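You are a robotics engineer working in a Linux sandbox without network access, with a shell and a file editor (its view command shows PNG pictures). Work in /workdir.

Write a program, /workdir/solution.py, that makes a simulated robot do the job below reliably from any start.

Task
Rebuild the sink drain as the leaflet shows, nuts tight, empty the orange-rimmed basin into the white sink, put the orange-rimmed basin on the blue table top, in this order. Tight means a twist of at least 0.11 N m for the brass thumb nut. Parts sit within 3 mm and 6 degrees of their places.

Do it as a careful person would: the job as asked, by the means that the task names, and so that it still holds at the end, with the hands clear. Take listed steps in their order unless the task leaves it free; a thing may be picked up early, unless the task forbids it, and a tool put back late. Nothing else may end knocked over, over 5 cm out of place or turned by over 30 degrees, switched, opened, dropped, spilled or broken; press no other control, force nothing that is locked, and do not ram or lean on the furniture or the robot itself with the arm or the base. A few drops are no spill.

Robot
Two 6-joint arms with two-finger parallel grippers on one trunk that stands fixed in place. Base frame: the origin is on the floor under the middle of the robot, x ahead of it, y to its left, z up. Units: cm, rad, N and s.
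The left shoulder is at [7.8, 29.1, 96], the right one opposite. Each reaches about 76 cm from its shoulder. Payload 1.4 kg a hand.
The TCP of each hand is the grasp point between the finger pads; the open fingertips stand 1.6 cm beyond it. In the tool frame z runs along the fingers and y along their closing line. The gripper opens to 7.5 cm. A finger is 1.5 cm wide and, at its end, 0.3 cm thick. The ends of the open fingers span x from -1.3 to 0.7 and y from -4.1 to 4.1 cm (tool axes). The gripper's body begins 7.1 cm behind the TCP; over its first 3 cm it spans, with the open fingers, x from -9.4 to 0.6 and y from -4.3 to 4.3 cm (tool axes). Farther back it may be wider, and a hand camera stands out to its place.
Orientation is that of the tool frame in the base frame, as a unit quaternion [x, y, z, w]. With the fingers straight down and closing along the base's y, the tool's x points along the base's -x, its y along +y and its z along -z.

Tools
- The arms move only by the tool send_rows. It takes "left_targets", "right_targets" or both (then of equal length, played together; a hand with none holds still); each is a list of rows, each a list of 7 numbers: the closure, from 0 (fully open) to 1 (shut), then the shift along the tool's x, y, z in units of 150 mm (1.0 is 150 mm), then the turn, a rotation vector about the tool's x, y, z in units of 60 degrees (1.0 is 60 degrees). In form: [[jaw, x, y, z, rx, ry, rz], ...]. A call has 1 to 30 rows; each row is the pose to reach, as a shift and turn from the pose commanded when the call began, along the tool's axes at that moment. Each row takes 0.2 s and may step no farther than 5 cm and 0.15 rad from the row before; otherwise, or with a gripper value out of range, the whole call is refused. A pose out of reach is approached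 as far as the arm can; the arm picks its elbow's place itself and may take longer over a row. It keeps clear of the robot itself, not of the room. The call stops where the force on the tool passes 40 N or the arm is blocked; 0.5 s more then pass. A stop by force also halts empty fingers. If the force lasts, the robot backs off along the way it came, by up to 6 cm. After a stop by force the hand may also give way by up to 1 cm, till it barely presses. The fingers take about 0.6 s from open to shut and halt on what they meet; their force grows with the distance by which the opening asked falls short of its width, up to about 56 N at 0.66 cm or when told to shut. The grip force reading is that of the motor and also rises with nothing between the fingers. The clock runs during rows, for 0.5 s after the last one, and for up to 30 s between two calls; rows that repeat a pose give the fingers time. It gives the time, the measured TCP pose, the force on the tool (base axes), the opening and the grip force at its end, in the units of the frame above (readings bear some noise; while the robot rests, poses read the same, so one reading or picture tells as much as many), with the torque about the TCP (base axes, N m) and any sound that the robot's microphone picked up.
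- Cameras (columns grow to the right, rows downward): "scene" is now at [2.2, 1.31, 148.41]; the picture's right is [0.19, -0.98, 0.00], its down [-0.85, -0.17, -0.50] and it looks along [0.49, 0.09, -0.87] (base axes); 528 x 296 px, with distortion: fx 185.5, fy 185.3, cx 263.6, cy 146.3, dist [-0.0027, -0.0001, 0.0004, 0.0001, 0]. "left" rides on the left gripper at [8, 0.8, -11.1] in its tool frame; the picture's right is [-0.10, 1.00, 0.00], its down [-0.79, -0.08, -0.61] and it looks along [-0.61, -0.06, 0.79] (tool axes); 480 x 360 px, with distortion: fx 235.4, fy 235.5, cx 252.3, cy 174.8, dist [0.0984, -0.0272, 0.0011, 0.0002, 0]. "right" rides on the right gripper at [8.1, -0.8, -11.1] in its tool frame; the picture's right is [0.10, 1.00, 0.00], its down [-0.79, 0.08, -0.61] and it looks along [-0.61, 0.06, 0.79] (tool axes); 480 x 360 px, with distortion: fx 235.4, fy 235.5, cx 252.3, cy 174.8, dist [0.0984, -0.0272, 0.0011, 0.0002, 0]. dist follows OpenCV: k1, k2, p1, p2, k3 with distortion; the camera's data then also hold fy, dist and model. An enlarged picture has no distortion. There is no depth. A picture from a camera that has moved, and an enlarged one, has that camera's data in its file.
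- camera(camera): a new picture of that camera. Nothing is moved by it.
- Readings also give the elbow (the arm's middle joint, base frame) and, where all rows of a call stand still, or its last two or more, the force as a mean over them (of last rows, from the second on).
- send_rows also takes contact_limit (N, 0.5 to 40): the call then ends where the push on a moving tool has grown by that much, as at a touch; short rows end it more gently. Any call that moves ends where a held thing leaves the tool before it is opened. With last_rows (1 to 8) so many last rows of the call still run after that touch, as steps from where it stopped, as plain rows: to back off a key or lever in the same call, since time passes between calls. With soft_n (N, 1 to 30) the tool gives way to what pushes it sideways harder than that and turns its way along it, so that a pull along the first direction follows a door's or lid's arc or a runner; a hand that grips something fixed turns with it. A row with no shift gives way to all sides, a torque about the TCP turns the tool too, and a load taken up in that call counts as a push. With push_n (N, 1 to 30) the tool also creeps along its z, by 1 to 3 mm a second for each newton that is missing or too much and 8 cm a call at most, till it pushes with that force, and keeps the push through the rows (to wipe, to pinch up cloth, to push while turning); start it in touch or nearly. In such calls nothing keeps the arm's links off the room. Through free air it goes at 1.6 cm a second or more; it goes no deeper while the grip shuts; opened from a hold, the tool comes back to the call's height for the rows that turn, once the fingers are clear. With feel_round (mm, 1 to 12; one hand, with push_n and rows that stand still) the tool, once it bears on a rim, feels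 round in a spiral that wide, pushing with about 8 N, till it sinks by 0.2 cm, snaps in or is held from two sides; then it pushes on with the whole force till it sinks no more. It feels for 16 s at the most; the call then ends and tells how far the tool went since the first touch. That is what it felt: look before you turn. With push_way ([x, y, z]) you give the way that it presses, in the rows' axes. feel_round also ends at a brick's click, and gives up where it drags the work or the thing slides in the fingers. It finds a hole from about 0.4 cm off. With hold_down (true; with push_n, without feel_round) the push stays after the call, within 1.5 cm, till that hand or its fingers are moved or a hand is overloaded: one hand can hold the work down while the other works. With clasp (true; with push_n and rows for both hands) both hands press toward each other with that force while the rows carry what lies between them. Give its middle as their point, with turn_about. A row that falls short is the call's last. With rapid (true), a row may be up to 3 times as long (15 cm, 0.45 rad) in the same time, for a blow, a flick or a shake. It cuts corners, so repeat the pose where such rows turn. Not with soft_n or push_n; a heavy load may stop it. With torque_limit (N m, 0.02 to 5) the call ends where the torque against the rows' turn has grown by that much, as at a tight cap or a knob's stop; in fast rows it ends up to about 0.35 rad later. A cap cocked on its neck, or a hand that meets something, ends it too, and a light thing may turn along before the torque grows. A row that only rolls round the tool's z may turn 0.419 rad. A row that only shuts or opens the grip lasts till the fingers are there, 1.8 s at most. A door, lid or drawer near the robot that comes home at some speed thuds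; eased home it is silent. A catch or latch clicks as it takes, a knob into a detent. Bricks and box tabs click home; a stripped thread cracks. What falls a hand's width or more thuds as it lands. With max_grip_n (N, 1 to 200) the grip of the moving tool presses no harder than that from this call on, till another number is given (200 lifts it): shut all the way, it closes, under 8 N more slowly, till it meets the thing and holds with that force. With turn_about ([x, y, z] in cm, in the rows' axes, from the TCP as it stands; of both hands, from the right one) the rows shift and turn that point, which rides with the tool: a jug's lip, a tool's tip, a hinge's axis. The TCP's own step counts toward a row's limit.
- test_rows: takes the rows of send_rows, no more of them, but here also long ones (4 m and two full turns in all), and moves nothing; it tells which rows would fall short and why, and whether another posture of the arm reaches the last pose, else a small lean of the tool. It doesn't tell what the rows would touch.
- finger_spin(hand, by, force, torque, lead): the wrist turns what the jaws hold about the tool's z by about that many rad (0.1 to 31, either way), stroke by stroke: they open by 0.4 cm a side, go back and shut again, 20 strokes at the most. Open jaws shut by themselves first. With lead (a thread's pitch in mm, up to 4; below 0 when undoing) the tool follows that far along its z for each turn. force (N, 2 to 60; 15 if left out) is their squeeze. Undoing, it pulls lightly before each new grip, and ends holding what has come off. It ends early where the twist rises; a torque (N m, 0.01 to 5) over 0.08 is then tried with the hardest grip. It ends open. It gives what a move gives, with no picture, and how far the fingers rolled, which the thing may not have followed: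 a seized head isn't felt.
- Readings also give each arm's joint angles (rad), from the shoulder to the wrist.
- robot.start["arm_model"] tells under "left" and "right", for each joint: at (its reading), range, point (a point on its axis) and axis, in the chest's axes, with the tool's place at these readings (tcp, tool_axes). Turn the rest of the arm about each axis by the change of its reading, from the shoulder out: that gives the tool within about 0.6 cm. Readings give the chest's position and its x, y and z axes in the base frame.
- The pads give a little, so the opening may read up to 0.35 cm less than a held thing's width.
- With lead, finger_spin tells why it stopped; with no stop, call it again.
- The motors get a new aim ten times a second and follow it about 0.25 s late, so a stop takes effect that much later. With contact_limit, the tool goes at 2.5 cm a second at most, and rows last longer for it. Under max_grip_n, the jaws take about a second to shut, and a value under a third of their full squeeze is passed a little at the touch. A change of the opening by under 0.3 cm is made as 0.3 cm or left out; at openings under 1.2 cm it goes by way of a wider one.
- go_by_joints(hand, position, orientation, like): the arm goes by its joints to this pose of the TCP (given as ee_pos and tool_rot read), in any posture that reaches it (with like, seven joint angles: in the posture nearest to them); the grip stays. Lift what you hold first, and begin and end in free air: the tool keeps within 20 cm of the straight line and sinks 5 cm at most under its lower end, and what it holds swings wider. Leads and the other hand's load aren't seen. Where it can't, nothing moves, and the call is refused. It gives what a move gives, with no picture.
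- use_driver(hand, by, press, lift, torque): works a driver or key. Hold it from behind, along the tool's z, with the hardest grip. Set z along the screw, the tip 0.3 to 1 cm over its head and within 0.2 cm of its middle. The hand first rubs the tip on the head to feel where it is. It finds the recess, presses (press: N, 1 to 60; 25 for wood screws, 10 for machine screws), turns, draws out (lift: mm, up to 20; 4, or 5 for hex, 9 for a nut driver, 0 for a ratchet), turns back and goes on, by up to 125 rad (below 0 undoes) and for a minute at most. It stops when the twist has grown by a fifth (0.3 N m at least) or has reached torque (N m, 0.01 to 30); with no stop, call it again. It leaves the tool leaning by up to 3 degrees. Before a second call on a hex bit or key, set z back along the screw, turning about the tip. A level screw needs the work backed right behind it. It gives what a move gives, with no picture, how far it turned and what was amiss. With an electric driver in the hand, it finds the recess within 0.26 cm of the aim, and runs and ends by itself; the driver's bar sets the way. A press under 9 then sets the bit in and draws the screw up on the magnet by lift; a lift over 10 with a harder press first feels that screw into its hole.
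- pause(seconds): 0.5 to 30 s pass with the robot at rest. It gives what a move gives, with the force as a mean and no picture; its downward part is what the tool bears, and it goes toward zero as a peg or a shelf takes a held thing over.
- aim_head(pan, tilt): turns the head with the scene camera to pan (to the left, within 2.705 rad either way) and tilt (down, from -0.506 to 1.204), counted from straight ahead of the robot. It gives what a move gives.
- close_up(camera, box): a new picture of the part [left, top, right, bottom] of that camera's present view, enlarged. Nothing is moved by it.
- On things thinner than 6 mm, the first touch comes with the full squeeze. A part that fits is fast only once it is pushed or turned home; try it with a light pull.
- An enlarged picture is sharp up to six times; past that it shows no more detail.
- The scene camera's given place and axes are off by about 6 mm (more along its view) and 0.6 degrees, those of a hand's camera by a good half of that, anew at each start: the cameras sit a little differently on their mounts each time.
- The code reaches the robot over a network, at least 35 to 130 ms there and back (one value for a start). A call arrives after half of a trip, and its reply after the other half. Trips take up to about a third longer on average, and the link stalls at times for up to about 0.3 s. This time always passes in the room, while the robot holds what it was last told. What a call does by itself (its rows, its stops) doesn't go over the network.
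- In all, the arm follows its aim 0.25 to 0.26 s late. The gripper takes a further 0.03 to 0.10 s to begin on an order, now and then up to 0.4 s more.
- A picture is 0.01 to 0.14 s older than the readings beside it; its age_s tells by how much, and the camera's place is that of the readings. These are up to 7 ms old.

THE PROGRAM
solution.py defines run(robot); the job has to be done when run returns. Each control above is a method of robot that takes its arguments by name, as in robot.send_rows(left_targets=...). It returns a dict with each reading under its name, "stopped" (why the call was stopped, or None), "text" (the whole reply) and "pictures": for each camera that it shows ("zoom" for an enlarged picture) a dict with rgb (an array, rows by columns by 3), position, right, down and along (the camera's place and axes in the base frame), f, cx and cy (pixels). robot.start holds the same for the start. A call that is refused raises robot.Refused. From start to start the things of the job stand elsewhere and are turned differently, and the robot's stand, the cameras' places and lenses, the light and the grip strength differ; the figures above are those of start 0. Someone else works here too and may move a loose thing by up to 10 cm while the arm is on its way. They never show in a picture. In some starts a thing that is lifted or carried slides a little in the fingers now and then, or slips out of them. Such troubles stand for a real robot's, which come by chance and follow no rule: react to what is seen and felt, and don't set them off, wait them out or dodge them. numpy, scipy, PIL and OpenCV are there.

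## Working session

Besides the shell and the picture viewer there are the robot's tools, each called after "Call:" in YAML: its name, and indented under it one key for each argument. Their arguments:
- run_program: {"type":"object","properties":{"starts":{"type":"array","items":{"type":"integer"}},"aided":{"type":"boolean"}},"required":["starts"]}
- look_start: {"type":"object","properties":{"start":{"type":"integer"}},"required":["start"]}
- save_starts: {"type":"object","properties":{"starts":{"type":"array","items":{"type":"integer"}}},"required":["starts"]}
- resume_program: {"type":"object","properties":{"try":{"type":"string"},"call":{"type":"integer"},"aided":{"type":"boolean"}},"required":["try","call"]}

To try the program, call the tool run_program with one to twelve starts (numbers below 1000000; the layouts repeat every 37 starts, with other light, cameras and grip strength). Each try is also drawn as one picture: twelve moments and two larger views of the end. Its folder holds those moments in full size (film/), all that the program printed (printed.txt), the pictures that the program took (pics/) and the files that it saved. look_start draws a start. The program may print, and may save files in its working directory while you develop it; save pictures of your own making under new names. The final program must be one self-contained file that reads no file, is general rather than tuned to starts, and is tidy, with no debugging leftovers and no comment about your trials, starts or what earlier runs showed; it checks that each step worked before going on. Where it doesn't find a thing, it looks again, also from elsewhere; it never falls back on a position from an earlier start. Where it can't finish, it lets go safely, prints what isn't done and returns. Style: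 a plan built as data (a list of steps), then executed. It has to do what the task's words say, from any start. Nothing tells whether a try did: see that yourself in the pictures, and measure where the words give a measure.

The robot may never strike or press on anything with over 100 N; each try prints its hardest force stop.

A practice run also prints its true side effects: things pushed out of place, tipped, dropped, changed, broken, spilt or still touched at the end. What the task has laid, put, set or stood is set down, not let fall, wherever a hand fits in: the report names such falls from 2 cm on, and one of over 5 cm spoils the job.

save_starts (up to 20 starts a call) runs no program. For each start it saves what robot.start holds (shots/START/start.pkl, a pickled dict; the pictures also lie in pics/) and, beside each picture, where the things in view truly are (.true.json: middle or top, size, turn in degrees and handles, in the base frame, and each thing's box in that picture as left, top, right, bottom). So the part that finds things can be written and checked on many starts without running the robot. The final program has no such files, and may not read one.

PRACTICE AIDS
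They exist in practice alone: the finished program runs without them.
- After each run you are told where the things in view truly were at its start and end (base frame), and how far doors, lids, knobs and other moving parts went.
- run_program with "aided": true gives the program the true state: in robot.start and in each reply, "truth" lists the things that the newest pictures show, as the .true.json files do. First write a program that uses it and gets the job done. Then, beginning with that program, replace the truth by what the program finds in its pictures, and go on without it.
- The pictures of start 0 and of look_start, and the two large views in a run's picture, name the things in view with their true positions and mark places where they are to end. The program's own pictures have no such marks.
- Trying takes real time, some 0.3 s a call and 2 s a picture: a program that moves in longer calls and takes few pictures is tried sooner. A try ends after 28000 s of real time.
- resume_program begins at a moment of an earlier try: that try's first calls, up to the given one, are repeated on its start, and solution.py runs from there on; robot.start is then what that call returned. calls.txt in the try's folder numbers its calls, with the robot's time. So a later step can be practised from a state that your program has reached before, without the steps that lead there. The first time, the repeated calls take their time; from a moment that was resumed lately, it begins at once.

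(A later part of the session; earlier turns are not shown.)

```bash
cd /workdir/dev && wc -l src/*.py && cat src/a_base.py
```

```text
  352 src/a_base.py
  399 src/b_vision.py
  241 src/c_hand.py
  266 src/d_site.py
  514 src/e_parts.py
  258 src/f_basin.py
   53 src/g_plan.py
 2083 total
"""Rebuild a sink drain from its loose parts, then empty a basin into the sink.

Lengths are in cm and angles in rad, in the robot's base frame.  The arms do not stand where they
are read to, so each is first calibrated on the drain with its own camera, and every grip and fit
is aimed by matching the known circles of the parts to the edges in that camera's pictures.
"""
from dataclasses import dataclass
from functools import lru_cache

import cv2
import numpy as np
from scipy.optimize import least_squares
from scipy.spatial import ConvexHull
from scipy.spatial.transform import Rotation

# ------------------------------------------------------------------ the workplace

TABLE_Z = 74.0
RIM_Z = 74.4
FLOOR_Z = 67.0                          # of the sink, level with the drain's flange
SINK_INNER = np.array([19.3, 15.2])     # half sizes about the drain
SINK_OUTER = np.array([21.3, 17.2])
TABLE_FRONT, TABLE_BACK, TABLE_SIDE = 24.0, 45.0, 64.0      # the top's edges, from the drain
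TAP = np.array([15.0, -6.0, 27.0])      # the spout's end, from the drain
FLANGE_RADIUS = 5.6
BORE = [(4.82, 0.0), (3.05, -0.6), (2.6, -2.85)]        # radius and height of the drain's steps
CUP_MOUTH = (1.76, -3.7)                # the same of the seated trap cup's rim
STUDS = np.array([[0.0, 3.9, 0.0], [0.0, -3.9, 0.0]])
STUD_TOP = 1.05
BALL_RADIUS = 1.08
BASIN_RADIUS, BASIN_HEIGHT = 16.0, 11.6
UP = np.array([0.0, 0.0, 1.0])


@dataclass(frozen=True)
class Part:
    """A part's size, how it is gripped and where it belongs.  Heights are those of its foot."""
    radius: float
    height: float
    entry: float        # over the sink's floor, where it begins to go in
    seat: float         # over the sink's floor, in the finished drain
    drop: float         # how far above its seat it may be let go, where the fingers get no deeper
    ends: float         # how far above its foot the fingers end
    touch: float        # how far above their ends they touch it
    free_gap: float
    grip_gap: float     # wider than the free gap for a part that is gripped from inside
    back: float = 0.0   # how far it is gripped from the fingers' middle toward their lower corner

    @property
    def hollow(self):
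        return self.grip_gap > self.free_gap


PARTS = {
    "cup": Part(2.25, 4.0, -0.3, -7.7, 1.5, 3.0, 1.0, 0.6, 2.45),
    "ball": Part(1.1, 2.2, -0.3, -7.3, 4.3, 0.85, 0.25, 3.6, 1.6),
    "ring": Part(2.9, 0.8, -0.3, -2.85, 0.6, 0.36, 0.44, 2.5, 4.3),
    "funnel": Part(2.9, 3.4, -0.3, -4.75, 2.0, 3.0, 0.2, 6.6, 5.3, 0.25),
    "sieve": Part(2.9, 1.5, -0.3, -2.35, 0.4, 0.75, 0.75, 0.6, 2.8),
    "grate": Part(4.7, 2.2, STUD_TOP, -0.5, 0.2, 1.0, 0.5, 3.0, 0.6),
    "nut": Part(0.9, 1.4, STUD_TOP, 0.3, 0.2, 0.6, 0.35, 3.2, 1.15),
}


class Trouble(Exception):
    """A step did not work out."""


# ------------------------------------------------------------------ geometry

def rot_x(a):
    c, s = np.cos(a), np.sin(a)
    return np.array([[1, 0, 0], [0, c, -s], [0, s, c]])


def rot_y(a):
    c, s = np.cos(a), np.sin(a)
    return np.array([[c, 0, s], [0, 1, 0], [-s, 0, c]])


def rot_z(a):
    c, s = np.cos(a), np.sin(a)
    return np.array([[c, -s, 0], [s, c, 0], [0, 0, 1]])


def turn(vector):
    return cv2.Rodrigues(np.asarray(vector, float))[0]


def turn_of(matrix):
    return Rotation.from_matrix(matrix).as_rotvec()


def norm(v):
    return float(np.linalg.norm(v))


def unit(v):
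    return np.asarray(v, float) / np.linalg.norm(v, axis=-1, keepdims=True)


def wrap(angle, period=2 * np.pi):
    return (angle + period / 2) % period - period / 2


def ramp(x, zero, one):
    return np.clip((x - zero) / (one - zero), 0, 1)


def swing(a, b):
    """The smallest rotation that takes direction a to direction b."""
    axis = np.cross(a, b)
    return turn(axis / max(norm(axis), 1e-12) * np.arctan2(norm(axis), a @ b))


def circle(radius, z=0.0, n=48):
    a = np.arange(n) * 2 * np.pi / n
    return np.c_[radius * np.cos(a), radius * np.sin(a), np.full(n, z)]


def drum(place, radius, height):
    """Points round the foot and the top of an upright cylinder."""
    return place + np.vstack([circle(radius, 0, 12), circle(radius, height, 12)])


def level_distance(points, place):
    return np.linalg.norm((np.asarray(points) - place)[..., :2], axis=-1)


class Pose:
    """A place p and axes R."""

    def __init__(self, p=(0, 0, 0), R=None):
        self.p = np.array(p, float)
        self.R = np.eye(3) if R is None else np.array(R, float)

    def __matmul__(self, other):
        return Pose(self.p + self.R @ other.p, self.R @ other.R)

    def __call__(self, points):
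        return np.asarray(points, float) @ self.R.T + self.p

    def inverse(self):
        return Pose(-self.R.T @ self.p, self.R.T)

    def shifted(self, by):
        return Pose(self.p + by, self.R)

    def turned(self, R, about):
        return Pose(about + R @ (self.p - about), R @ self.R)

    def steps_to(self, other, length, angle):
        """Even steps to another pose, none longer or turning more than given."""
        shift, rotation = other.p - self.p, turn_of(other.R @ self.R.T)
        count = int(max(norm(shift) / length, norm(rotation) / angle)) + 1
        return [Pose(self.p + shift * k / count, turn(rotation * k / count) @ self.R) for k in range(1, count)] + [other]

    @property
    def axis(self):
        return self.R[:, 2]

    @property
    def tilt(self):
        return float(np.arccos(np.clip(self.R[2, 2], -1, 1)))

    @property
    def yaw(self):
        return float(np.arctan2(self.R[1, 0], self.R[0, 0]))

    def with_yaw(self, yaw):
        return Pose(self.p, swing(UP, self.axis) @ rot_z(yaw))


# ------------------------------------------------------------------ kinematics

SIDE = {"left": 1, "right": -1}
JOINT_LOW = np.array([-2.583, -1.536, 0.035, -1.536, 0.035, -2.059])
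JOINT_HIGH = np.array([3.019, 2.059, 3.054, 1.536, 3.107, 2.059])
JOINT_GIVE = np.array([1 / 80] * 3 + [1 / 10] * 3)      # rad for each N m
SHOULDER_OUT = 2.0
UPPER_ARM = 26.4
FOREARM = np.array([24.5, 0.0, 6.0])
WRIST_LINK = 7.4
WRIST_TO_TCP = np.array([-4.4, 0.0, -16.63])
FINGERS_DOWN = np.diag([-1.0, 1.0, -1.0])
STRAIGHT_ELBOW = np.arctan2(FOREARM[2], FOREARM[0])


def arm_root(side):
    return np.array([6.0, 30.0 * side, 96.0])


def chain(side, q):
    """The joints' places and axes, and the tool's pose, at joint angles q."""
    R = rot_z(-side * q[0])
    points = [arm_root(side)]
    points.append(points[-1] + SHOULDER_OUT * R[:, 0])
    points.append(points[-1] + R @ rot_y(q[1]) @ (UPPER_ARM * UP))
    points.append(points[-1] + R @ rot_y(q[1] + q[2] - np.pi / 2) @ FOREARM)
    axes = [-side * UP, R[:, 1], R[:, 1], R[:, 1]]
    R = R @ rot_y(q[1] + q[2] + q[3] - np.pi)
    points += [points[-1] - WRIST_LINK * R[:, 2]] * 2
    axes.append(side * R[:, 0])
    R = R @ rot_x(side * (q[4] - np.pi / 2))
    axes.append(side * R[:, 2])
    R = R @ rot_z(side * q[5])
    return np.array(points), np.array(axes), Pose(points[-1] + R @ WRIST_TO_TCP, R @ FINGERS_DOWN)


def wrist_points(side, q):
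    """The middles of the wrist's motors."""
    points, axes, _ = chain(side, q)
    return np.array([points[3], points[4], points[4] + 5.0 * side * axes[4]])


def forward(side, q):
    return chain(side, q)[2]


def inverse(side, pose):
    """The joint angles that give the tool this pose, or None."""
    R = pose.R @ FINGERS_DOWN
    wrist = pose.p - R @ WRIST_TO_TCP - arm_root(side)
    heading = np.arctan2(wrist[1], wrist[0])
    R = rot_z(-heading) @ R
    pitch, roll, spin = np.arctan2(R[0, 2], R[2, 2]), np.arcsin(np.clip(-R[1, 2], -1, 1)), np.arctan2(R[1, 0], R[1, 1])
    out = np.hypot(wrist[0], wrist[1]) - SHOULDER_OUT + WRIST_LINK * np.sin(pitch)
    up = wrist[2] + WRIST_LINK * np.cos(pitch)
    fore = norm(FOREARM)
    cosine = (out ** 2 + up ** 2 - UPPER_ARM ** 2 - fore ** 2) / (2 * UPPER_ARM * fore)
    if abs(cosine) > 1:
        return None
    bend = np.arccos(cosine)
    shoulder = np.arctan2(out, up) - np.arctan2(fore * np.sin(bend), UPPER_ARM + fore * cosine)
    elbow = bend + STRAIGHT_ELBOW
    return np.array([-side * heading, shoulder, elbow, pitch + np.pi - shoulder - elbow,
                     side * roll + np.pi / 2, side * spin])


def joint_room(q):
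    """How far the joints are from their ends and the elbow from being straight."""
    if q is None:
        return -1.0
    return float(min((q - JOINT_LOW).min(), (JOINT_HIGH - q).min(), 0.5 * (q[2] - STRAIGHT_ELBOW - 0.15)))


def weight_moments(side, q):
    """Roughly what the arm's own weight loads each joint with, in N m."""
    points, axes, tool = chain(side, q)
    places = np.array([points[1], (points[1] + points[2]) / 2, (points[2] + points[3]) / 2, points[3], points[4],
                       (2 * points[4] + tool.p) / 3])
    masses = np.array([0.0, 1.4, 1.0, 0.45, 0.4, 0.8])
    beyond = np.cumsum(masses[::-1])[::-1]
    lever = np.cumsum((masses[:, None] * places)[::-1], 0)[::-1] - beyond[:, None] * points
    return 0.098 * (lever[:, 0] * axes[:, 1] - lever[:, 1] * axes[:, 0])


def hand_axes(heading, lean):
    """Fingers down, closing across the heading, their tips leaning along it."""
    return rot_z(heading) @ rot_y(-lean) @ FINGERS_DOWN


def heading_of(pose):
    return float(np.arctan2(-pose.R[0, 1], pose.R[1, 1]))


# ------------------------------------------------------------------ the gripper's shape

FULL_GAP = 7.5
TIP = np.array([0.0, 0.0, 1.6])         # middle of the fingers' ends, in the tool frame
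FINGER_SECTIONS = [(1.6, -0.65, 0.7, 0.3), (0.1, -2.05, 0.71, 0.5), (-0.9, -2.95, 0.72, 0.72),
                   (-3.4, -5.3, 0.78, 1.6), (-6.7, -9.5, 0.85, 2.4)]        # z, x from, x to, thickness


def finger_corners(gap, which):
    return np.array([[x, which * (gap / 2 + t), z] for z, x0, x1, thick in FINGER_SECTIONS
                     for x in (x0, x1) for t in (0, thick)])


@lru_cache(None)
def hand_solids(gap):
    """The fingers and the gripper's body as convex solids: rows of planes, in the tool frame."""
    body = [[x, y, z] for x in (-9.6, 0.9) for y in (-6.5, 6.5) for z in (-6.7, -16.0)]
    solids = [np.array(body)]
    for which in (-1, 1):
        corners = finger_corners(gap, which)
        solids += [corners[:12], corners[8:]]
    return [ConvexHull(s).equations for s in solids]


def hidden_by(solids, eye, points):
    """Which points are hidden from the eye by one of the convex solids."""
    hidden = np.zeros(len(points), bool)
    for planes in solids:
        start = planes[:, :3] @ eye + planes[:, 3] - 0.04
        slope = (points - eye) @ planes[:, :3].T
        reach = -start / np.where(np.abs(slope) < 1e-9, 1e-9, slope)
        enter = np.where(slope < 0, reach, -np.inf).max(1)
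        leave = np.where(slope >= 0, reach, np.inf).min(1)
        hidden |= (enter < leave) & (enter < 1) & (leave > 0)
    return hidden


def drum_solid(pose, radius, height):
    return ConvexHull(pose(drum(0.0, radius, height))).equations


@lru_cache(None)
def finger_points(gap):
    """Points along the fingers' edges, in the tool frame."""
    points = []
    for which in (-1, 1):
        corners = finger_corners(gap, which).reshape(-1, 4, 3)
        points += [a + share * (b - a) for a, b in zip(corners, corners[1:]) for share in (0, 0.2, 0.4, 0.6, 0.8)]
    return np.vstack(points)


BODY_POINTS = np.array([[x, y, z] for x in (-9.6, -4.4, 0.9) for y in (-6.5, -3, 0, 3, 6.5) for z in (-6.7, -9.5)]
                       + [[8 + x, y, z - 11.1] for x, z in ((1.9, 0), (-1.9, 0), (0, 1.9)) for y in (-2.1, 0, 2.1)])
HAND_POINTS = np.vstack([finger_points(4.0)[::3], BODY_POINTS])
CHEST = np.array([16.2, 43.1, 85.7])    # front, side and top of the beam that carries the arms


def body_clearance(pose):
    """How far the hand keeps from the robot's chest and shoulders."""
    points = pose(HAND_POINTS)
    shoulder = arm_root(np.sign(pose.p[1]))
    return float(min((np.abs(points) - CHEST).max(1).min(),
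                     np.maximum(level_distance(points, shoulder) - 5.5, points[:, 2] - 101.0).min()))


def past_chest(eye, point):
    """How far a point lies beyond what the chest hides from an eye."""
    if eye[0] > CHEST[0] or abs(eye[1] + point[1]) / 2 > CHEST[1] + 3:
        return 9.0
    return float(point[0] - CHEST[0] - (CHEST[0] - eye[0]) * (CHEST[2] - point[2]) / max(eye[2] - CHEST[2], 0.5))


def finger_middle(lean, height):
    """How far the middle of a leaning finger lies ahead of its end, at a height above that end."""
    c, s = np.cos(lean), np.sin(lean)
    back = -(0.7 + s * height) / c
    front = 0.65 * c + (0.93 * c - s) * max(0.0, height - 0.65 * s) / (c + 0.93 * s)
    return (back + front) / 2


def grip_pose(kind, heading, lean):
    """The tool's pose on an upright part, from that part's foot."""
    part = PARTS[kind]
    ends = max(part.ends + 2.4 * max(0.0, part.touch - 0.5) * max(0.0, -lean), 0.12 + 0.7 * abs(np.sin(lean)))
    ahead = -finger_middle(lean, max(0.1, part.touch + part.ends - ends))
    return Pose(ahead * rot_z(heading)[:, 0] + ends * UP, hand_axes(heading, lean)) @ Pose(-TIP - (part.back, 0, 0))
```

```bash
cd /workdir/dev && cat src/e_parts.py
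```

```text
# ------------------------------------------------------------------ choosing grips

LEANS = np.r_[-0.35, -0.25, -0.15, np.arange(-0.05, 0.71, 0.05)]
TURNS = np.arange(-1.6, 1.61, 0.2)      # of the hand's heading, from the line of the arm
NEVER = 1000.0


def strain(site, hand, kind, pose, foot):
    """How awkward it is to have the hand at this pose on a part; NEVER if it cannot be there."""
    room = hand.room(pose)
    if room > 0.02:
        room = min(room, hand.room(pose.shifted(UP * (PARTS[kind].height + 2.5))))
    if room <= 0.02:
        return NEVER
    gap = max(PARTS[kind].free_gap, PARTS[kind].grip_gap)
    clear = min(site.clearance(pose, gap, but=foot), site.wrist_clearance(hand, pose))
    if clear < -0.1:
        return NEVER
    eye = pose(hand.mount.p) + UP
    sight = foot + np.linspace(0.15, 0.8, 8)[:, None] * (eye - foot)
    shown = past_chest(eye, foot) - PARTS[kind].radius
    turned = wrap(heading_of(pose) - hand.bearing(foot))
    again = sum(ramp(abs(wrap(heading_of(pose) - heading_of(past))), 0.8, 0.0)
                for past in hand.failed if level_distance(past.p, foot) < 6.0)
    return float(1.5 * ramp(room, 0.25, 0.02) ** 2 + 2.0 * ramp(clear, 2.0, -0.1) ** 2 + 0.15 * turned ** 2 + again
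                 + 0.6 * ramp(site.off_parts(sight, but=foot), 1.5, -0.5) + 0.5 * max(0.0, 2.5 - shown) ** 2)


def holding(held, foot, heading):
    """The hand's pose that has a held part upright at a place."""
    R = swing(FINGERS_DOWN @ held.axis, UP) @ FINGERS_DOWN
    R = rot_z(heading - heading_of(Pose(R=R))) @ R
    return Pose(foot - R @ held.p, R)


def headings_at(hand, kind, held, foot, keyed):
    """The headings that a part may be set down with; the grate's holes must meet the studs."""
    if not (keyed and kind == "grate"):
        return hand.bearing(foot) + TURNS
    turned = wrap(np.pi / 2 - (holding(held, foot, 0.0) @ held).yaw - hand.bearing(foot), np.pi)
    return hand.bearing(foot) + np.array([turned, turned - np.copysign(np.pi, turned)])


def way_in(site, hand, kind, held, target):
    """The best way to put a part in as it is held: its strain, the heading, and the height to let go at."""
    part, best = PARTS[kind], (NEVER, 0.0, 0.0)
    gap = part.grip_gap - 0.45 if part.hollow else 2.4 if kind == "ball" else part.free_gap
    level = holding(held, target, hand.bearing(target))
    drop = next((d for d in np.arange(0.1, part.drop + 0.01, 0.1)
                 if site.bore_clearance(level.shifted(UP * (part.seat + d)), gap)[0] > -0.05), None)
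    if drop is None:
        return best
    drop = max(drop, 3.0) if kind == "ball" else drop
    for heading in headings_at(hand, kind, held, target, True):
        pose = holding(held, target + UP * (part.seat + drop), heading)
        cost = strain(site, hand, kind, pose, target) + 0.3 * drop
        if cost < best[0] and hand.room(pose.shifted(UP * (3.5 - part.seat - drop))) > 0.02:
            cost += 0.0 if kind == "nut" else 3.0 * ramp(site.bore_clearance(pose, gap)[1], 0.6, -0.2)
            best = min(best, (cost, heading, part.seat + drop))
    return best


def ball_holds(held):
    """A ball is the same at any lean of the fingers."""
    centre = held(BALL_RADIUS * UP)
    return [Pose(centre, hand_axes(0.0, lean).T) @ Pose(-BALL_RADIUS * UP) for lean in LEANS[4:]]


def best_grip(site, hand, kind, place, target=None):
    """The best grip on a part, with which it can be put in if a target is given: its strain, heading and lean."""
    best = (NEVER, 0.0, 0.0)
    for lean in sorted(LEANS, key=lambda lean: abs(lean - 0.35)):
        awkward, onward = 4.0 * (lean - 0.35) ** 2, None
        for heading in hand.bearing(place.p) + TURNS:
            pose = place.with_yaw(0.0) @ grip_pose(kind, heading, lean)
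            cost = awkward + strain(site, hand, kind, pose, place.p)
            if cost < best[0] and target is not None and kind != "ball":
                if onward is None or kind == "grate":
                    onward = way_in(site, hand, kind, pose.inverse() @ place, target)[0]
                cost += onward
            best = min(best, (cost, heading, lean))
    return best


def best_hand(site, kind, place, target=None):
    """The hand that grips a part best, and that grip; None if neither can."""
    grips = [(best_grip(site, hand, kind, place, target), hand) for hand in site.hands.values()]
    grip, hand = min(grips, key=lambda choice: choice[0][0])
    return (hand, grip) if grip[0] < NEVER else None


# ------------------------------------------------------------------ taking a part

def sight_part(hand, kind, place, spread):
    """The pose of a part that stands near a place, from the hand's camera; None if it is not there."""
    part = PARTS[kind]
    view = hand.look(drum(place.p, part.radius + 0.5 + 3 * spread, part.height))
    guess = place
    if spread > 0.5:
        places = grid(place.p[:2] - 10, place.p[:2] + 10, place.p[2], 0.2)
        foot, score = best_patch(places, patch_scores(view, kind, places) * (level_distance(places, place.p) < 3.5))
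        guess = Pose(foot, place.R) if score > 0.4 else place
    found = next((one for one in (fit(view, kind, guess, min(spread, 0.5), tilt) for tilt in (0.03, 0.2)) if one.good()), None)
    if found is None:
        return None
    if kind != "grate":
        return found.pose
    holes = find_holes(view, found.pose)
    return None if holes is None else found.pose.with_yaw(holes)


def sight_held(hand, view):
    """Bring up to date how the part sits in the hand.  True if the picture shows it."""
    still, slid = (fit(view, hand.load, view.tool @ hand.held, spread, 1e-3 if hand.load == "ball" else tilt)
                   for spread, tilt in ((0.08, 0.012), (0.5, 0.15)))
    found = slid if slid.support > still.support + 0.15 else still
    if found.good(0.4):
        holes = find_holes(view, found.pose) if hand.load == "grate" else None
        hand.held = view.tool.inverse() @ (found.pose if holes is None else found.pose.with_yaw(holes))
    return found.good(0.4)


def across(hand, point):
    """The direction in which the arm's first joint moves a point."""
    return rot_z(hand.bearing(point))[:, 1]


def come_over(site, kind, index, target):
    """Choose a hand and a grip, and bring that hand over a loose part.  Gives them and the part's pose."""
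    part, place = PARTS[kind], Pose(site.loose[index][1])
    for _ in range(3):
        choice = best_hand(site, kind, place, target) or best_hand(site, kind, place)
        if choice is None:
            raise Trouble("no hand can grip the %s" % kind)
        hand, (_, heading, lean) = choice
        hand.ask_gap(part.free_gap)
        pose = place.with_yaw(0.0) @ grip_pose(kind, heading, lean)
        site.travel(hand, site.raised(hand, pose.shifted(across(hand, place.p)), place.p[2] + part.height + 3.2))
        seen = sight_part(hand, kind, place, 1.0)
        if seen is None:
            raise Trouble("the %s is not where it was seen" % kind)
        site.loose[index] = (kind, seen.p)
        pose = seen.with_yaw(0.0) @ grip_pose(kind, heading, lean)
        cost = strain(site, hand, kind, pose, seen.p)
        if kind == "grate" and abs(wrap(seen.yaw - place.yaw, np.pi)) > 0.1 or cost >= NEVER:
            place = Pose(seen.p, rot_z(seen.yaw))
            continue
        return hand, heading, lean, seen
    raise Trouble("no grip on the %s was found" % kind)


def take(site, kind, index, target):
    """Grip a loose part and lift it.  Gives the hand that has it."""
    part = PARTS[kind]
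    hand, heading, lean, place = come_over(site, kind, index, target)

    def grip():
        level = Pose(place.p) if place.tilt < 0.08 else place.with_yaw(0.0)
        return level @ grip_pose(kind, heading, lean)

    top = part.height - part.ends
    for height, slant in ((2.2, 0.6), (1.4, 0.35), (0.8, 0.15), (0.3, 0.0)):
        hand.creep(grip().shifted(UP * (top + height) + slant * across(hand, place.p)))
        if height == 0.8:
            place = sight_part(hand, kind, place, 0.3)
            if place is None:
                raise Trouble("the %s is not where it was seen" % kind)
    for height in np.linspace(top + 0.3, 0.0, int(top / 0.8) + 2)[1:]:
        miss = hand.creep(grip().shifted(UP * height), gain=(0.5, 0.5, 0.3))
    if miss[2] < -0.4:
        raise Trouble("the fingers did not get down to the %s" % kind)
    hand.load, hand.held = kind, hand.pose().inverse() @ place
    hand.held.p[1] = -0.5 * part.height * hand.held.axis[1]
    hand.set_gap(part.grip_gap, max_grip_n=200)
    if not hand.holds():
        raise Trouble("the fingers missed the %s" % kind)
    del site.loose[index]
    hand.move(hand.goal.shifted(UP * 2.0), 4.0, rest=1)
    if not hand.holds():
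        raise Trouble("the %s slipped out of the fingers" % kind)
    sight_held(hand, hand.look(drum(place.p + 1.6 * UP, part.radius + 1.2, part.height)))
    return hand


def let_go(site, hand, height):
    """Free the part and draw the fingers up to a height."""
    kind, hand.load = hand.load, None
    if kind == "ball":
        for gap in (1.95, 2.35):
            hand.set_gap(gap)
    if kind is not None:
        hand.set_gap(1.2 if kind == "ball" and hand.goal(TIP)[2] < FLOOR_Z else PARTS[kind].free_gap)
    site.rise(hand, height)


def set_aside(site, hand, target=None):
    """Stand the held part on the sink's floor, where it can be gripped anew for putting it in."""
    kind, part = hand.load, PARTS[hand.load]
    choices = []
    for angle in np.radians([180, 150, 210, 120, 240, 90, 270, 65]):
        foot = site.drain + (FLANGE_RADIUS + 1.6 + part.radius) * rot_z(angle)[:, 0]
        body = drum(foot, part.radius, part.height)
        if min(site.off_furniture(body), site.off_parts(body) - 1.5) > 1.0:
            cost, heading = min((strain(site, hand, kind, holding(hand.held, foot, h), foot), h)
                                for h in headings_at(hand, kind, hand.held, foot, False))
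            if cost < NEVER:
                yaw = (holding(hand.held, foot, heading) @ hand.held).yaw
                onward = best_hand(site, kind, Pose(foot, rot_z(yaw)), target) if target is not None else None
                choices.append((cost + (20.0 if onward is None else onward[1][0]), heading, foot))
    if not choices:
        raise Trouble("there is no place to set the %s down" % kind)
    _, heading, foot = min(choices, key=lambda choice: choice[0])
    site.travel(hand, holding(hand.held, foot + 2.2 * UP + 0.6 * across(hand, foot), heading))
    sight_held(hand, hand.look(drum(foot + 2.2 * UP, part.radius + 1.8, part.height)))
    for height, slant, gain in ((1.4, 0.3, 0.5), (0.7, 0.1, 0.5), (0.25, 0.0, 0.3), (-0.15, 0.0, 0.0)):
        hand.creep(holding(hand.held, foot + height * UP + slant * across(hand, foot), heading), hand.held.p, gain)
    let_go(site, hand, FLOOR_Z + part.height + 3.0)
    site.loose.append((kind, foot))


# ------------------------------------------------------------------ putting a part in

def sight_drain(site, hand, view, drain):
    """Where the drain is for this picture, the arm's small errors being different in each posture."""
    solids = [] if hand.load is None else [
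        drum_solid(view.tool @ hand.held, PARTS[hand.load].radius + 0.1, PARTS[hand.load].height * (hand.load != "grate") + 0.4)]
    found = fit(view, "flange", Pose(drain), 0.3, 0.01, lambda points: ~hidden_by(solids, view.camera.p, points))
    return found.pose.p if found.good(0.5, 0.3) and norm(found.pose.p - site.drain) < 1.2 else drain


# where a part that is caught on its way in is tried next: shifts from its place
ASIDES = np.vstack([np.zeros(3), circle(0.27, n=6)[[3, 0, 4, 1, 2, 5]], circle(0.5, n=8)[[4, 0, 6, 2, 5, 1, 3, 7]]])


def lower_to(hand, pose_at, height, last):
    """Lower the held part from one height to another.  Gives the height at which it is caught before that, or None."""
    kind = hand.load
    while height > last + 0.01:
        height = max(last, height - (0.5 if height > PARTS[kind].entry - 0.4 else 1.0))
        miss = hand.creep(pose_at(height), hand.held.p, (0.5, 0.5, 0.3))
        if not hand.holds():
            raise Trouble("the %s slipped out of the fingers" % kind)
        if miss[2] < -0.45:
            return height - miss[2] if height - miss[2] > last + 0.6 or kind == "nut" else None
    return None


def lower_in(site, hand, offset, heading, last):
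    """Bring the held part over its place and down to a height; where it is caught, lift it and try a little aside."""
    kind, part, drain, aside = hand.load, PARTS[hand.load], site.drain, ASIDES[0]

    def pose_at(height, slant=0.0):
        turned = min(headings_at(hand, kind, hand.held, drain, True), key=lambda h: abs(h - heading))
        foot = drain + offset + aside + height * UP + slant * across(hand, drain)
        return holding(hand.held, foot, turned if kind == "grate" else heading)

    start, seen = max(part.entry, STUD_TOP - 0.6), False
    site.travel(hand, pose_at(start + 3.0, 1.0))
    for height, slant in ((2.3, 0.75), (1.7, 0.55), (1.2, 0.35), (0.8, 0.18), (0.45, 0.0)):
        hand.creep(pose_at(start + height, slant), hand.held.p)
        if height in (1.7, 0.8):
            view = hand.look(np.vstack([drum(drain, 6.0, 0.0), drum(drain + offset + UP * (start + height), part.radius, part.height)]))
            seen |= sight_held(hand, view)
            drain = sight_drain(site, hand, view, drain)
    if not seen:
        raise Trouble("the %s is not seen in the fingers" % kind)
    caught = lower_to(hand, pose_at, start + 0.45, last)
    for aside in ASIDES[1:]:
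        if caught is None:
            break
        hand.move(pose_at(caught + 1.6), 4.0)
        for height in (1.0, 0.6, 0.25):
            hand.creep(pose_at(caught + height), hand.held.p)
        caught = lower_to(hand, pose_at, caught + 0.25, last)
    if caught is not None:
        site.rise(hand, pose_at(start + 2.0)(TIP)[2])
        raise Trouble("the %s does not go in" % kind)
    if kind == "ball":
        for gain in (0.6, 0.6, 0.0):
            hand.creep(pose_at(last), hand.held.p, (gain, gain, 0.0))


def in_sight(drain, steps, eye, points):
    """Which points the drain's steps do not hide."""
    seen = np.ones(len(points), bool)
    for radius, z in steps:
        share = (drain[2] + z - points[:, 2:]) / (eye[2] - points[:, 2:])
        seen &= (share[:, 0] <= 0) | (level_distance(points + share * (eye - points), drain) < radius - 0.05)
    return seen


def ball_in_cup(view, drain):
    """How far the ball lies from the drain's axis, by where the picture has its orange disc; None if nowhere."""
    middle = drain + (PARTS["ball"].seat + BALL_RADIUS) * UP
    places = grid(middle[:2] - 0.9, middle[:2] + 0.9, middle[2], 0.04).reshape(-1, 1, 3)
    out = BALL_RADIUS * circle(1.0, n=36) @ swing(UP, unit(view.camera.p - middle)).T
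    seen = in_sight(drain, BORE + [CUP_MOUTH], view.camera.p, (places + out).reshape(-1, 3)).reshape(len(places), -1)
    inner, outer = (ramp(hue(view.colours(view.pixels(places + share * out)))[0], -0.3, 0.5) for share in (0.82, 1.07))
    scores = ((inner - outer) * seen).sum(1) / np.maximum(seen.sum(1), 18)
    weights = np.clip(scores - 0.9 * scores.max(), 0, None)
    return weights @ places[:, 0] / weights.sum() - middle if scores.max() > 0.28 else None


def sight_in_drain(site, hand, kind, offset):
    """A part's pose from its seat, if the hand's camera shows it in or on the drain; else None."""
    part = PARTS[kind]
    view = hand.look(drum(site.drain, 7.0, 1.5))
    drain = sight_drain(site, hand, view, site.drain)
    seat = drain + offset + part.seat * UP

    def fitted(foot, spread, tilt):
        return fit(view, kind, Pose(foot), spread, tilt, lambda points: in_sight(drain, BORE, view.camera.p, points))

    if kind == "ball":
        off = ball_in_cup(view, drain)
        if off is not None:
            return Pose(off)
    else:
        found = fitted(seat, 0.2, 0.04)
        if found.good(0.6, 0.15):
            return found.pose.shifted(-seat)
    places = grid(drain[:2] - 13, drain[:2] + 13, FLOOR_Z, 0.2)
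    allowed = (level_distance(places, drain) < 7.5) & (level_distance(places, drain - offset) > 2.0)
    guesses = [seat + height * UP for height in np.linspace(0.6, part.entry - part.seat + 0.3, 3)]
    guesses.append(best_patch(places, patch_scores(view, kind, places) * allowed)[0])
    found = max((fitted(foot, 0.6, 0.25) for foot in guesses), key=lambda one: one.support * (one.seen > 0.3))
    return found.pose.shifted(-seat) if found.good() else None


def is_seated(kind, off):
    """Whether a pose from a part's seat is as near as a picture can tell."""
    return (off is not None and off.tilt < 0.09 and abs(off.p[2] - 0.2) < 0.45
            and level_distance(off.p, 0.0) < (1.0 if kind == "ball" else 0.5))


def look_into_drain(site, hand, kind, offset):
    """A part's pose from its seat, seen from another side too if need be; None if it is not there."""
    seat, off = site.drain + offset + PARTS[kind].seat * UP, None
    if kind == "ball":
        return sight_in_drain(site, site.go_above(seat), kind, offset)
    for way in ((0.0, 1.0, 23.0), (0.6, 0.95, 23.0)):
        if not is_seated(kind, off) and site.go_to_see(hand, seat, *way):
            off = sight_in_drain(site, hand, kind, offset) or off
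    return off


def fetch(site, kind, target):
    """Take the loose part of a kind that is nearest to the drain.  Gives the hand that has it."""
    if not any(other == kind for other, _ in site.loose):
        site.search(kind)
    choices = [(level_distance(foot, site.drain), k) for k, (other, foot) in enumerate(site.loose) if other == kind]
    if not choices:
        raise Trouble("the %s was not found" % kind)
    return take(site, kind, min(choices)[1], target)


def seat_held(site, hand, offset, regrip):
    """Put the held part in and check how it sits, or set it aside for another grip."""
    kind, target = hand.load, site.drain + offset
    holds = ball_holds(hand.held) if kind == "ball" else [hand.held]
    (cost, heading, last), held = min(((way_in(site, hand, kind, h, target), h) for h in holds), key=lambda way: way[0])
    if cost >= NEVER or regrip:
        set_aside(site, hand, target)
        raise Trouble("the %s needs another grip" % kind)
    hand.held = held
    lower_in(site, hand, offset, heading, last)
    let_go(site, hand, FLOOR_Z + 6.0)
    if not is_seated(kind, (look_into_drain if kind == "ball" else sight_in_drain)(site, hand, kind, offset)):
        raise Trouble("the %s is not seated" % kind)


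def put_in(site, kind, stud=None):
    """Fetch a part and seat it in the drain, a nut on one of the studs."""
    offset = np.zeros(3) if stud is None else STUDS[stud]
    hand, tries, failures = site.hands["left"], 0, []
    for one in site.hands.values():
        one.failed = []
    while len(failures) < 7:
        try:
            if not hand.holds():
                site.survey()
                off = look_into_drain(site, hand, kind, offset) if failures and site.misses(kind) else None
                if is_seated(kind, off):
                    return site.fitted.append(kind)
                if off is not None:
                    site.loose.append((kind, site.drain + offset + PARTS[kind].seat * UP + off.p))
                hand, tries = fetch(site, kind, site.drain + offset), 0
            tries += 1
            seat_held(site, hand, offset, tries > 2)
            return site.fitted.append(kind)
        except Trouble as trouble:
            failures.append(trouble)
            for one in site.hands.values():
                one.failed.append(one.goal)
                if one.holds():
                    hand = one
                else:
                    let_go(site, one, one.goal(TIP)[2] + 2.0 * (one.goal(TIP)[2] < 82))
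    raise failures[-1]


# ------------------------------------------------------------------ centring the ball

def on_ball(drain, heading, aside, height=0.0):
    """The shut fingers' pose on the ball's top, swung about the bore's mouth so that their ends move aside."""
    top = PARTS["ball"].seat + 2 * BALL_RADIUS + 0.3
    pose = Pose(drain + top * UP + 0.1 * rot_z(heading)[:, 0], hand_axes(heading, 0.35)) @ Pose(-TIP)
    return pose.turned(turn(np.cross(aside, UP) / -top), drain).shifted(height * UP)


def roll_ball(site, off):
    """Roll the ball to the cup's middle under the fingers' ends, which must go twice as far."""
    drain, way = site.drain, -unit(off)
    begin, end = -way * min(norm(off), 0.55), way * min(max(norm(off), 2 * norm(off) - 0.55), 0.6)

    def cost(hand, heading):
        return (max(strain(site, hand, "ball", on_ball(drain, heading, aside, height), drain)
                    for aside, height in ((begin, 0.0), (end, 0.0), (begin, 5.0)))
                + 3.0 * ramp(site.bore_clearance(on_ball(drain, heading, begin), 0.0)[1], 0.6, -0.2)
                + 0.01 * norm(hand.goal.p - drain))

    hand, heading = min(((hand, heading) for hand in site.hands.values() for heading in hand.bearing(drain) + TURNS),
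                        key=lambda choice: cost(*choice))
    if cost(hand, heading) >= NEVER:
        raise Trouble("no hand reaches the ball in the cup")
    hand.ask_gap(0.0)
    site.travel(hand, on_ball(drain, heading, begin, 7.6).shifted(0.8 * across(hand, drain)))
    for height, slant in ((6.8, 0.55), (6.0, 0.35), (5.0, 0.15), (4.0, 0), (3.0, 0), (2.0, 0), (1.2, 0), (0.55, 0)):
        hand.creep(on_ball(drain, heading, begin, height).shifted(slant * across(hand, drain)))
        if height == 6.0:
            drain = sight_drain(site, hand, hand.look(drum(drain, 6.0, 1.5)), drain)
    for aside in [begin] * 2 + list(np.linspace(begin, end, int(norm(end - begin) / 0.25) + 2)) + [end]:
        height = hand.pose()(TIP)[2] - on_ball(drain, heading, aside)(TIP)[2]
        hand.creep(on_ball(drain, heading, aside, max(height - 0.22, -0.6)), gain=(0.3, 0.3, 0.0))
    for lift in (0.3, 0.9):
        hand.creep(on_ball(drain, heading, end, height + lift), gain=(0.3, 0.3, 0.0))
    site.rise(hand, FLOOR_Z + 4.0)


def centre_ball(site):
    """The ball rolls about in the cup as it lands: see where it lies, and roll it to the middle."""
    for tries_left in range(5, -1, -1):
        off = look_into_drain(site, None, "ball", np.zeros(3))
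        if not is_seated("ball", off):
            raise Trouble("the ball is not seen in the cup")
        if norm(off.p) < (0.2 if tries_left > 1 else 0.27):
            return
        if tries_left:
            roll_ball(site, off.p)
    print("The ball lies in the cup, but %.0f mm off its middle." % (10 * norm(off.p)))


# ------------------------------------------------------------------ tightening a nut

PITCH = 0.08
NUT_GRIP = 26.0         # N; the fingers then slip on the nut long before its thread can strip
NUT_TORQUE = 0.2        # N m


def on_nut(foot, heading, lean):
    return grip_pose("nut", heading, lean).shifted(foot)


def best_stroke(site, foot):
    """The hand, lean and headings of the widest clockwise stroke about a stud."""
    best = (0.0,)
    for hand in site.hands.values():
        for lean in (0.3, 0.22, 0.38, 0.14, 0.46):
            run = []
            for heading in hand.bearing(foot) + np.arange(1.4, -1.41, -0.1):
                pose = on_nut(foot, heading, lean)
                free = hand.room(pose) > 0.08 and site.clearance(pose, 3.2) > 1.2
                run = run + [heading] if free else []
                merit = 0.1 * len(run) - 2 * abs(lean - 0.3) + 0.3 * (hand.name == "left")
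                if len(run) > 5 and merit > best[0]:
                    best = (merit, hand, lean, run)
    if len(best) == 1:
        raise Trouble("no hand can turn the nut")
    return best[1:]


def tighten(site, stud):
    """Run a nut down its stud, stroke by stroke, till it twice resists the given torque."""
    part, drain = PARTS["nut"], site.drain
    hand, lean, headings = best_stroke(site, drain + STUDS[stud] - 0.3 * UP)
    middle, turned, stops = len(headings) // 2, 0.0, 0

    def pose_at(heading, height=0.0, slant=0.0):
        sunk = min(0.5, PITCH * turned / (2 * np.pi))
        return on_nut(drain + STUDS[stud] + UP * (part.seat - sunk + height) + slant * across(hand, drain), heading, lean)

    hand.ask_gap(part.free_gap)
    site.travel(hand, pose_at(headings[middle], 3.4, 0.8))
    for height, slant in ((2.5, 0.5), (1.8, 0.25), (1.2, 0.1), (0.6, 0.0), (0.0, 0.0)):
        hand.creep(pose_at(headings[middle], height, slant))
        if height == 1.8:
            drain = sight_drain(site, hand, hand.look(drum(drain, 6.0, 1.5)), drain)
    while stops < 2:
        if turned > 2 * np.pi * 12:
            raise Trouble("the nut does not get tight")
        hand.ask_gap(part.free_gap)
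        back = [h for h in headings if h > heading_of(hand.goal)][::-1]
        hand.follow([hand.goal] + [pose_at(h) for h in back or headings[:1]], 12.0)
        hand.creep(pose_at(headings[0]))
        hand.ask_gap(0.0)
        whole = hand.follow([pose_at(h) for h in headings], 12.0, max_grip_n=NUT_GRIP, torque_limit=NUT_TORQUE)
        if not 1.3 < hand.gap < 2.0:
            raise Trouble("the nut is not between the fingers")
        turned += headings[0] - heading_of(hand.pose())
        stops = 0 if whole else stops + 1
    hand.set_gap(part.free_gap, max_grip_n=200)
    site.rise(hand, FLOOR_Z + 6.0)
```

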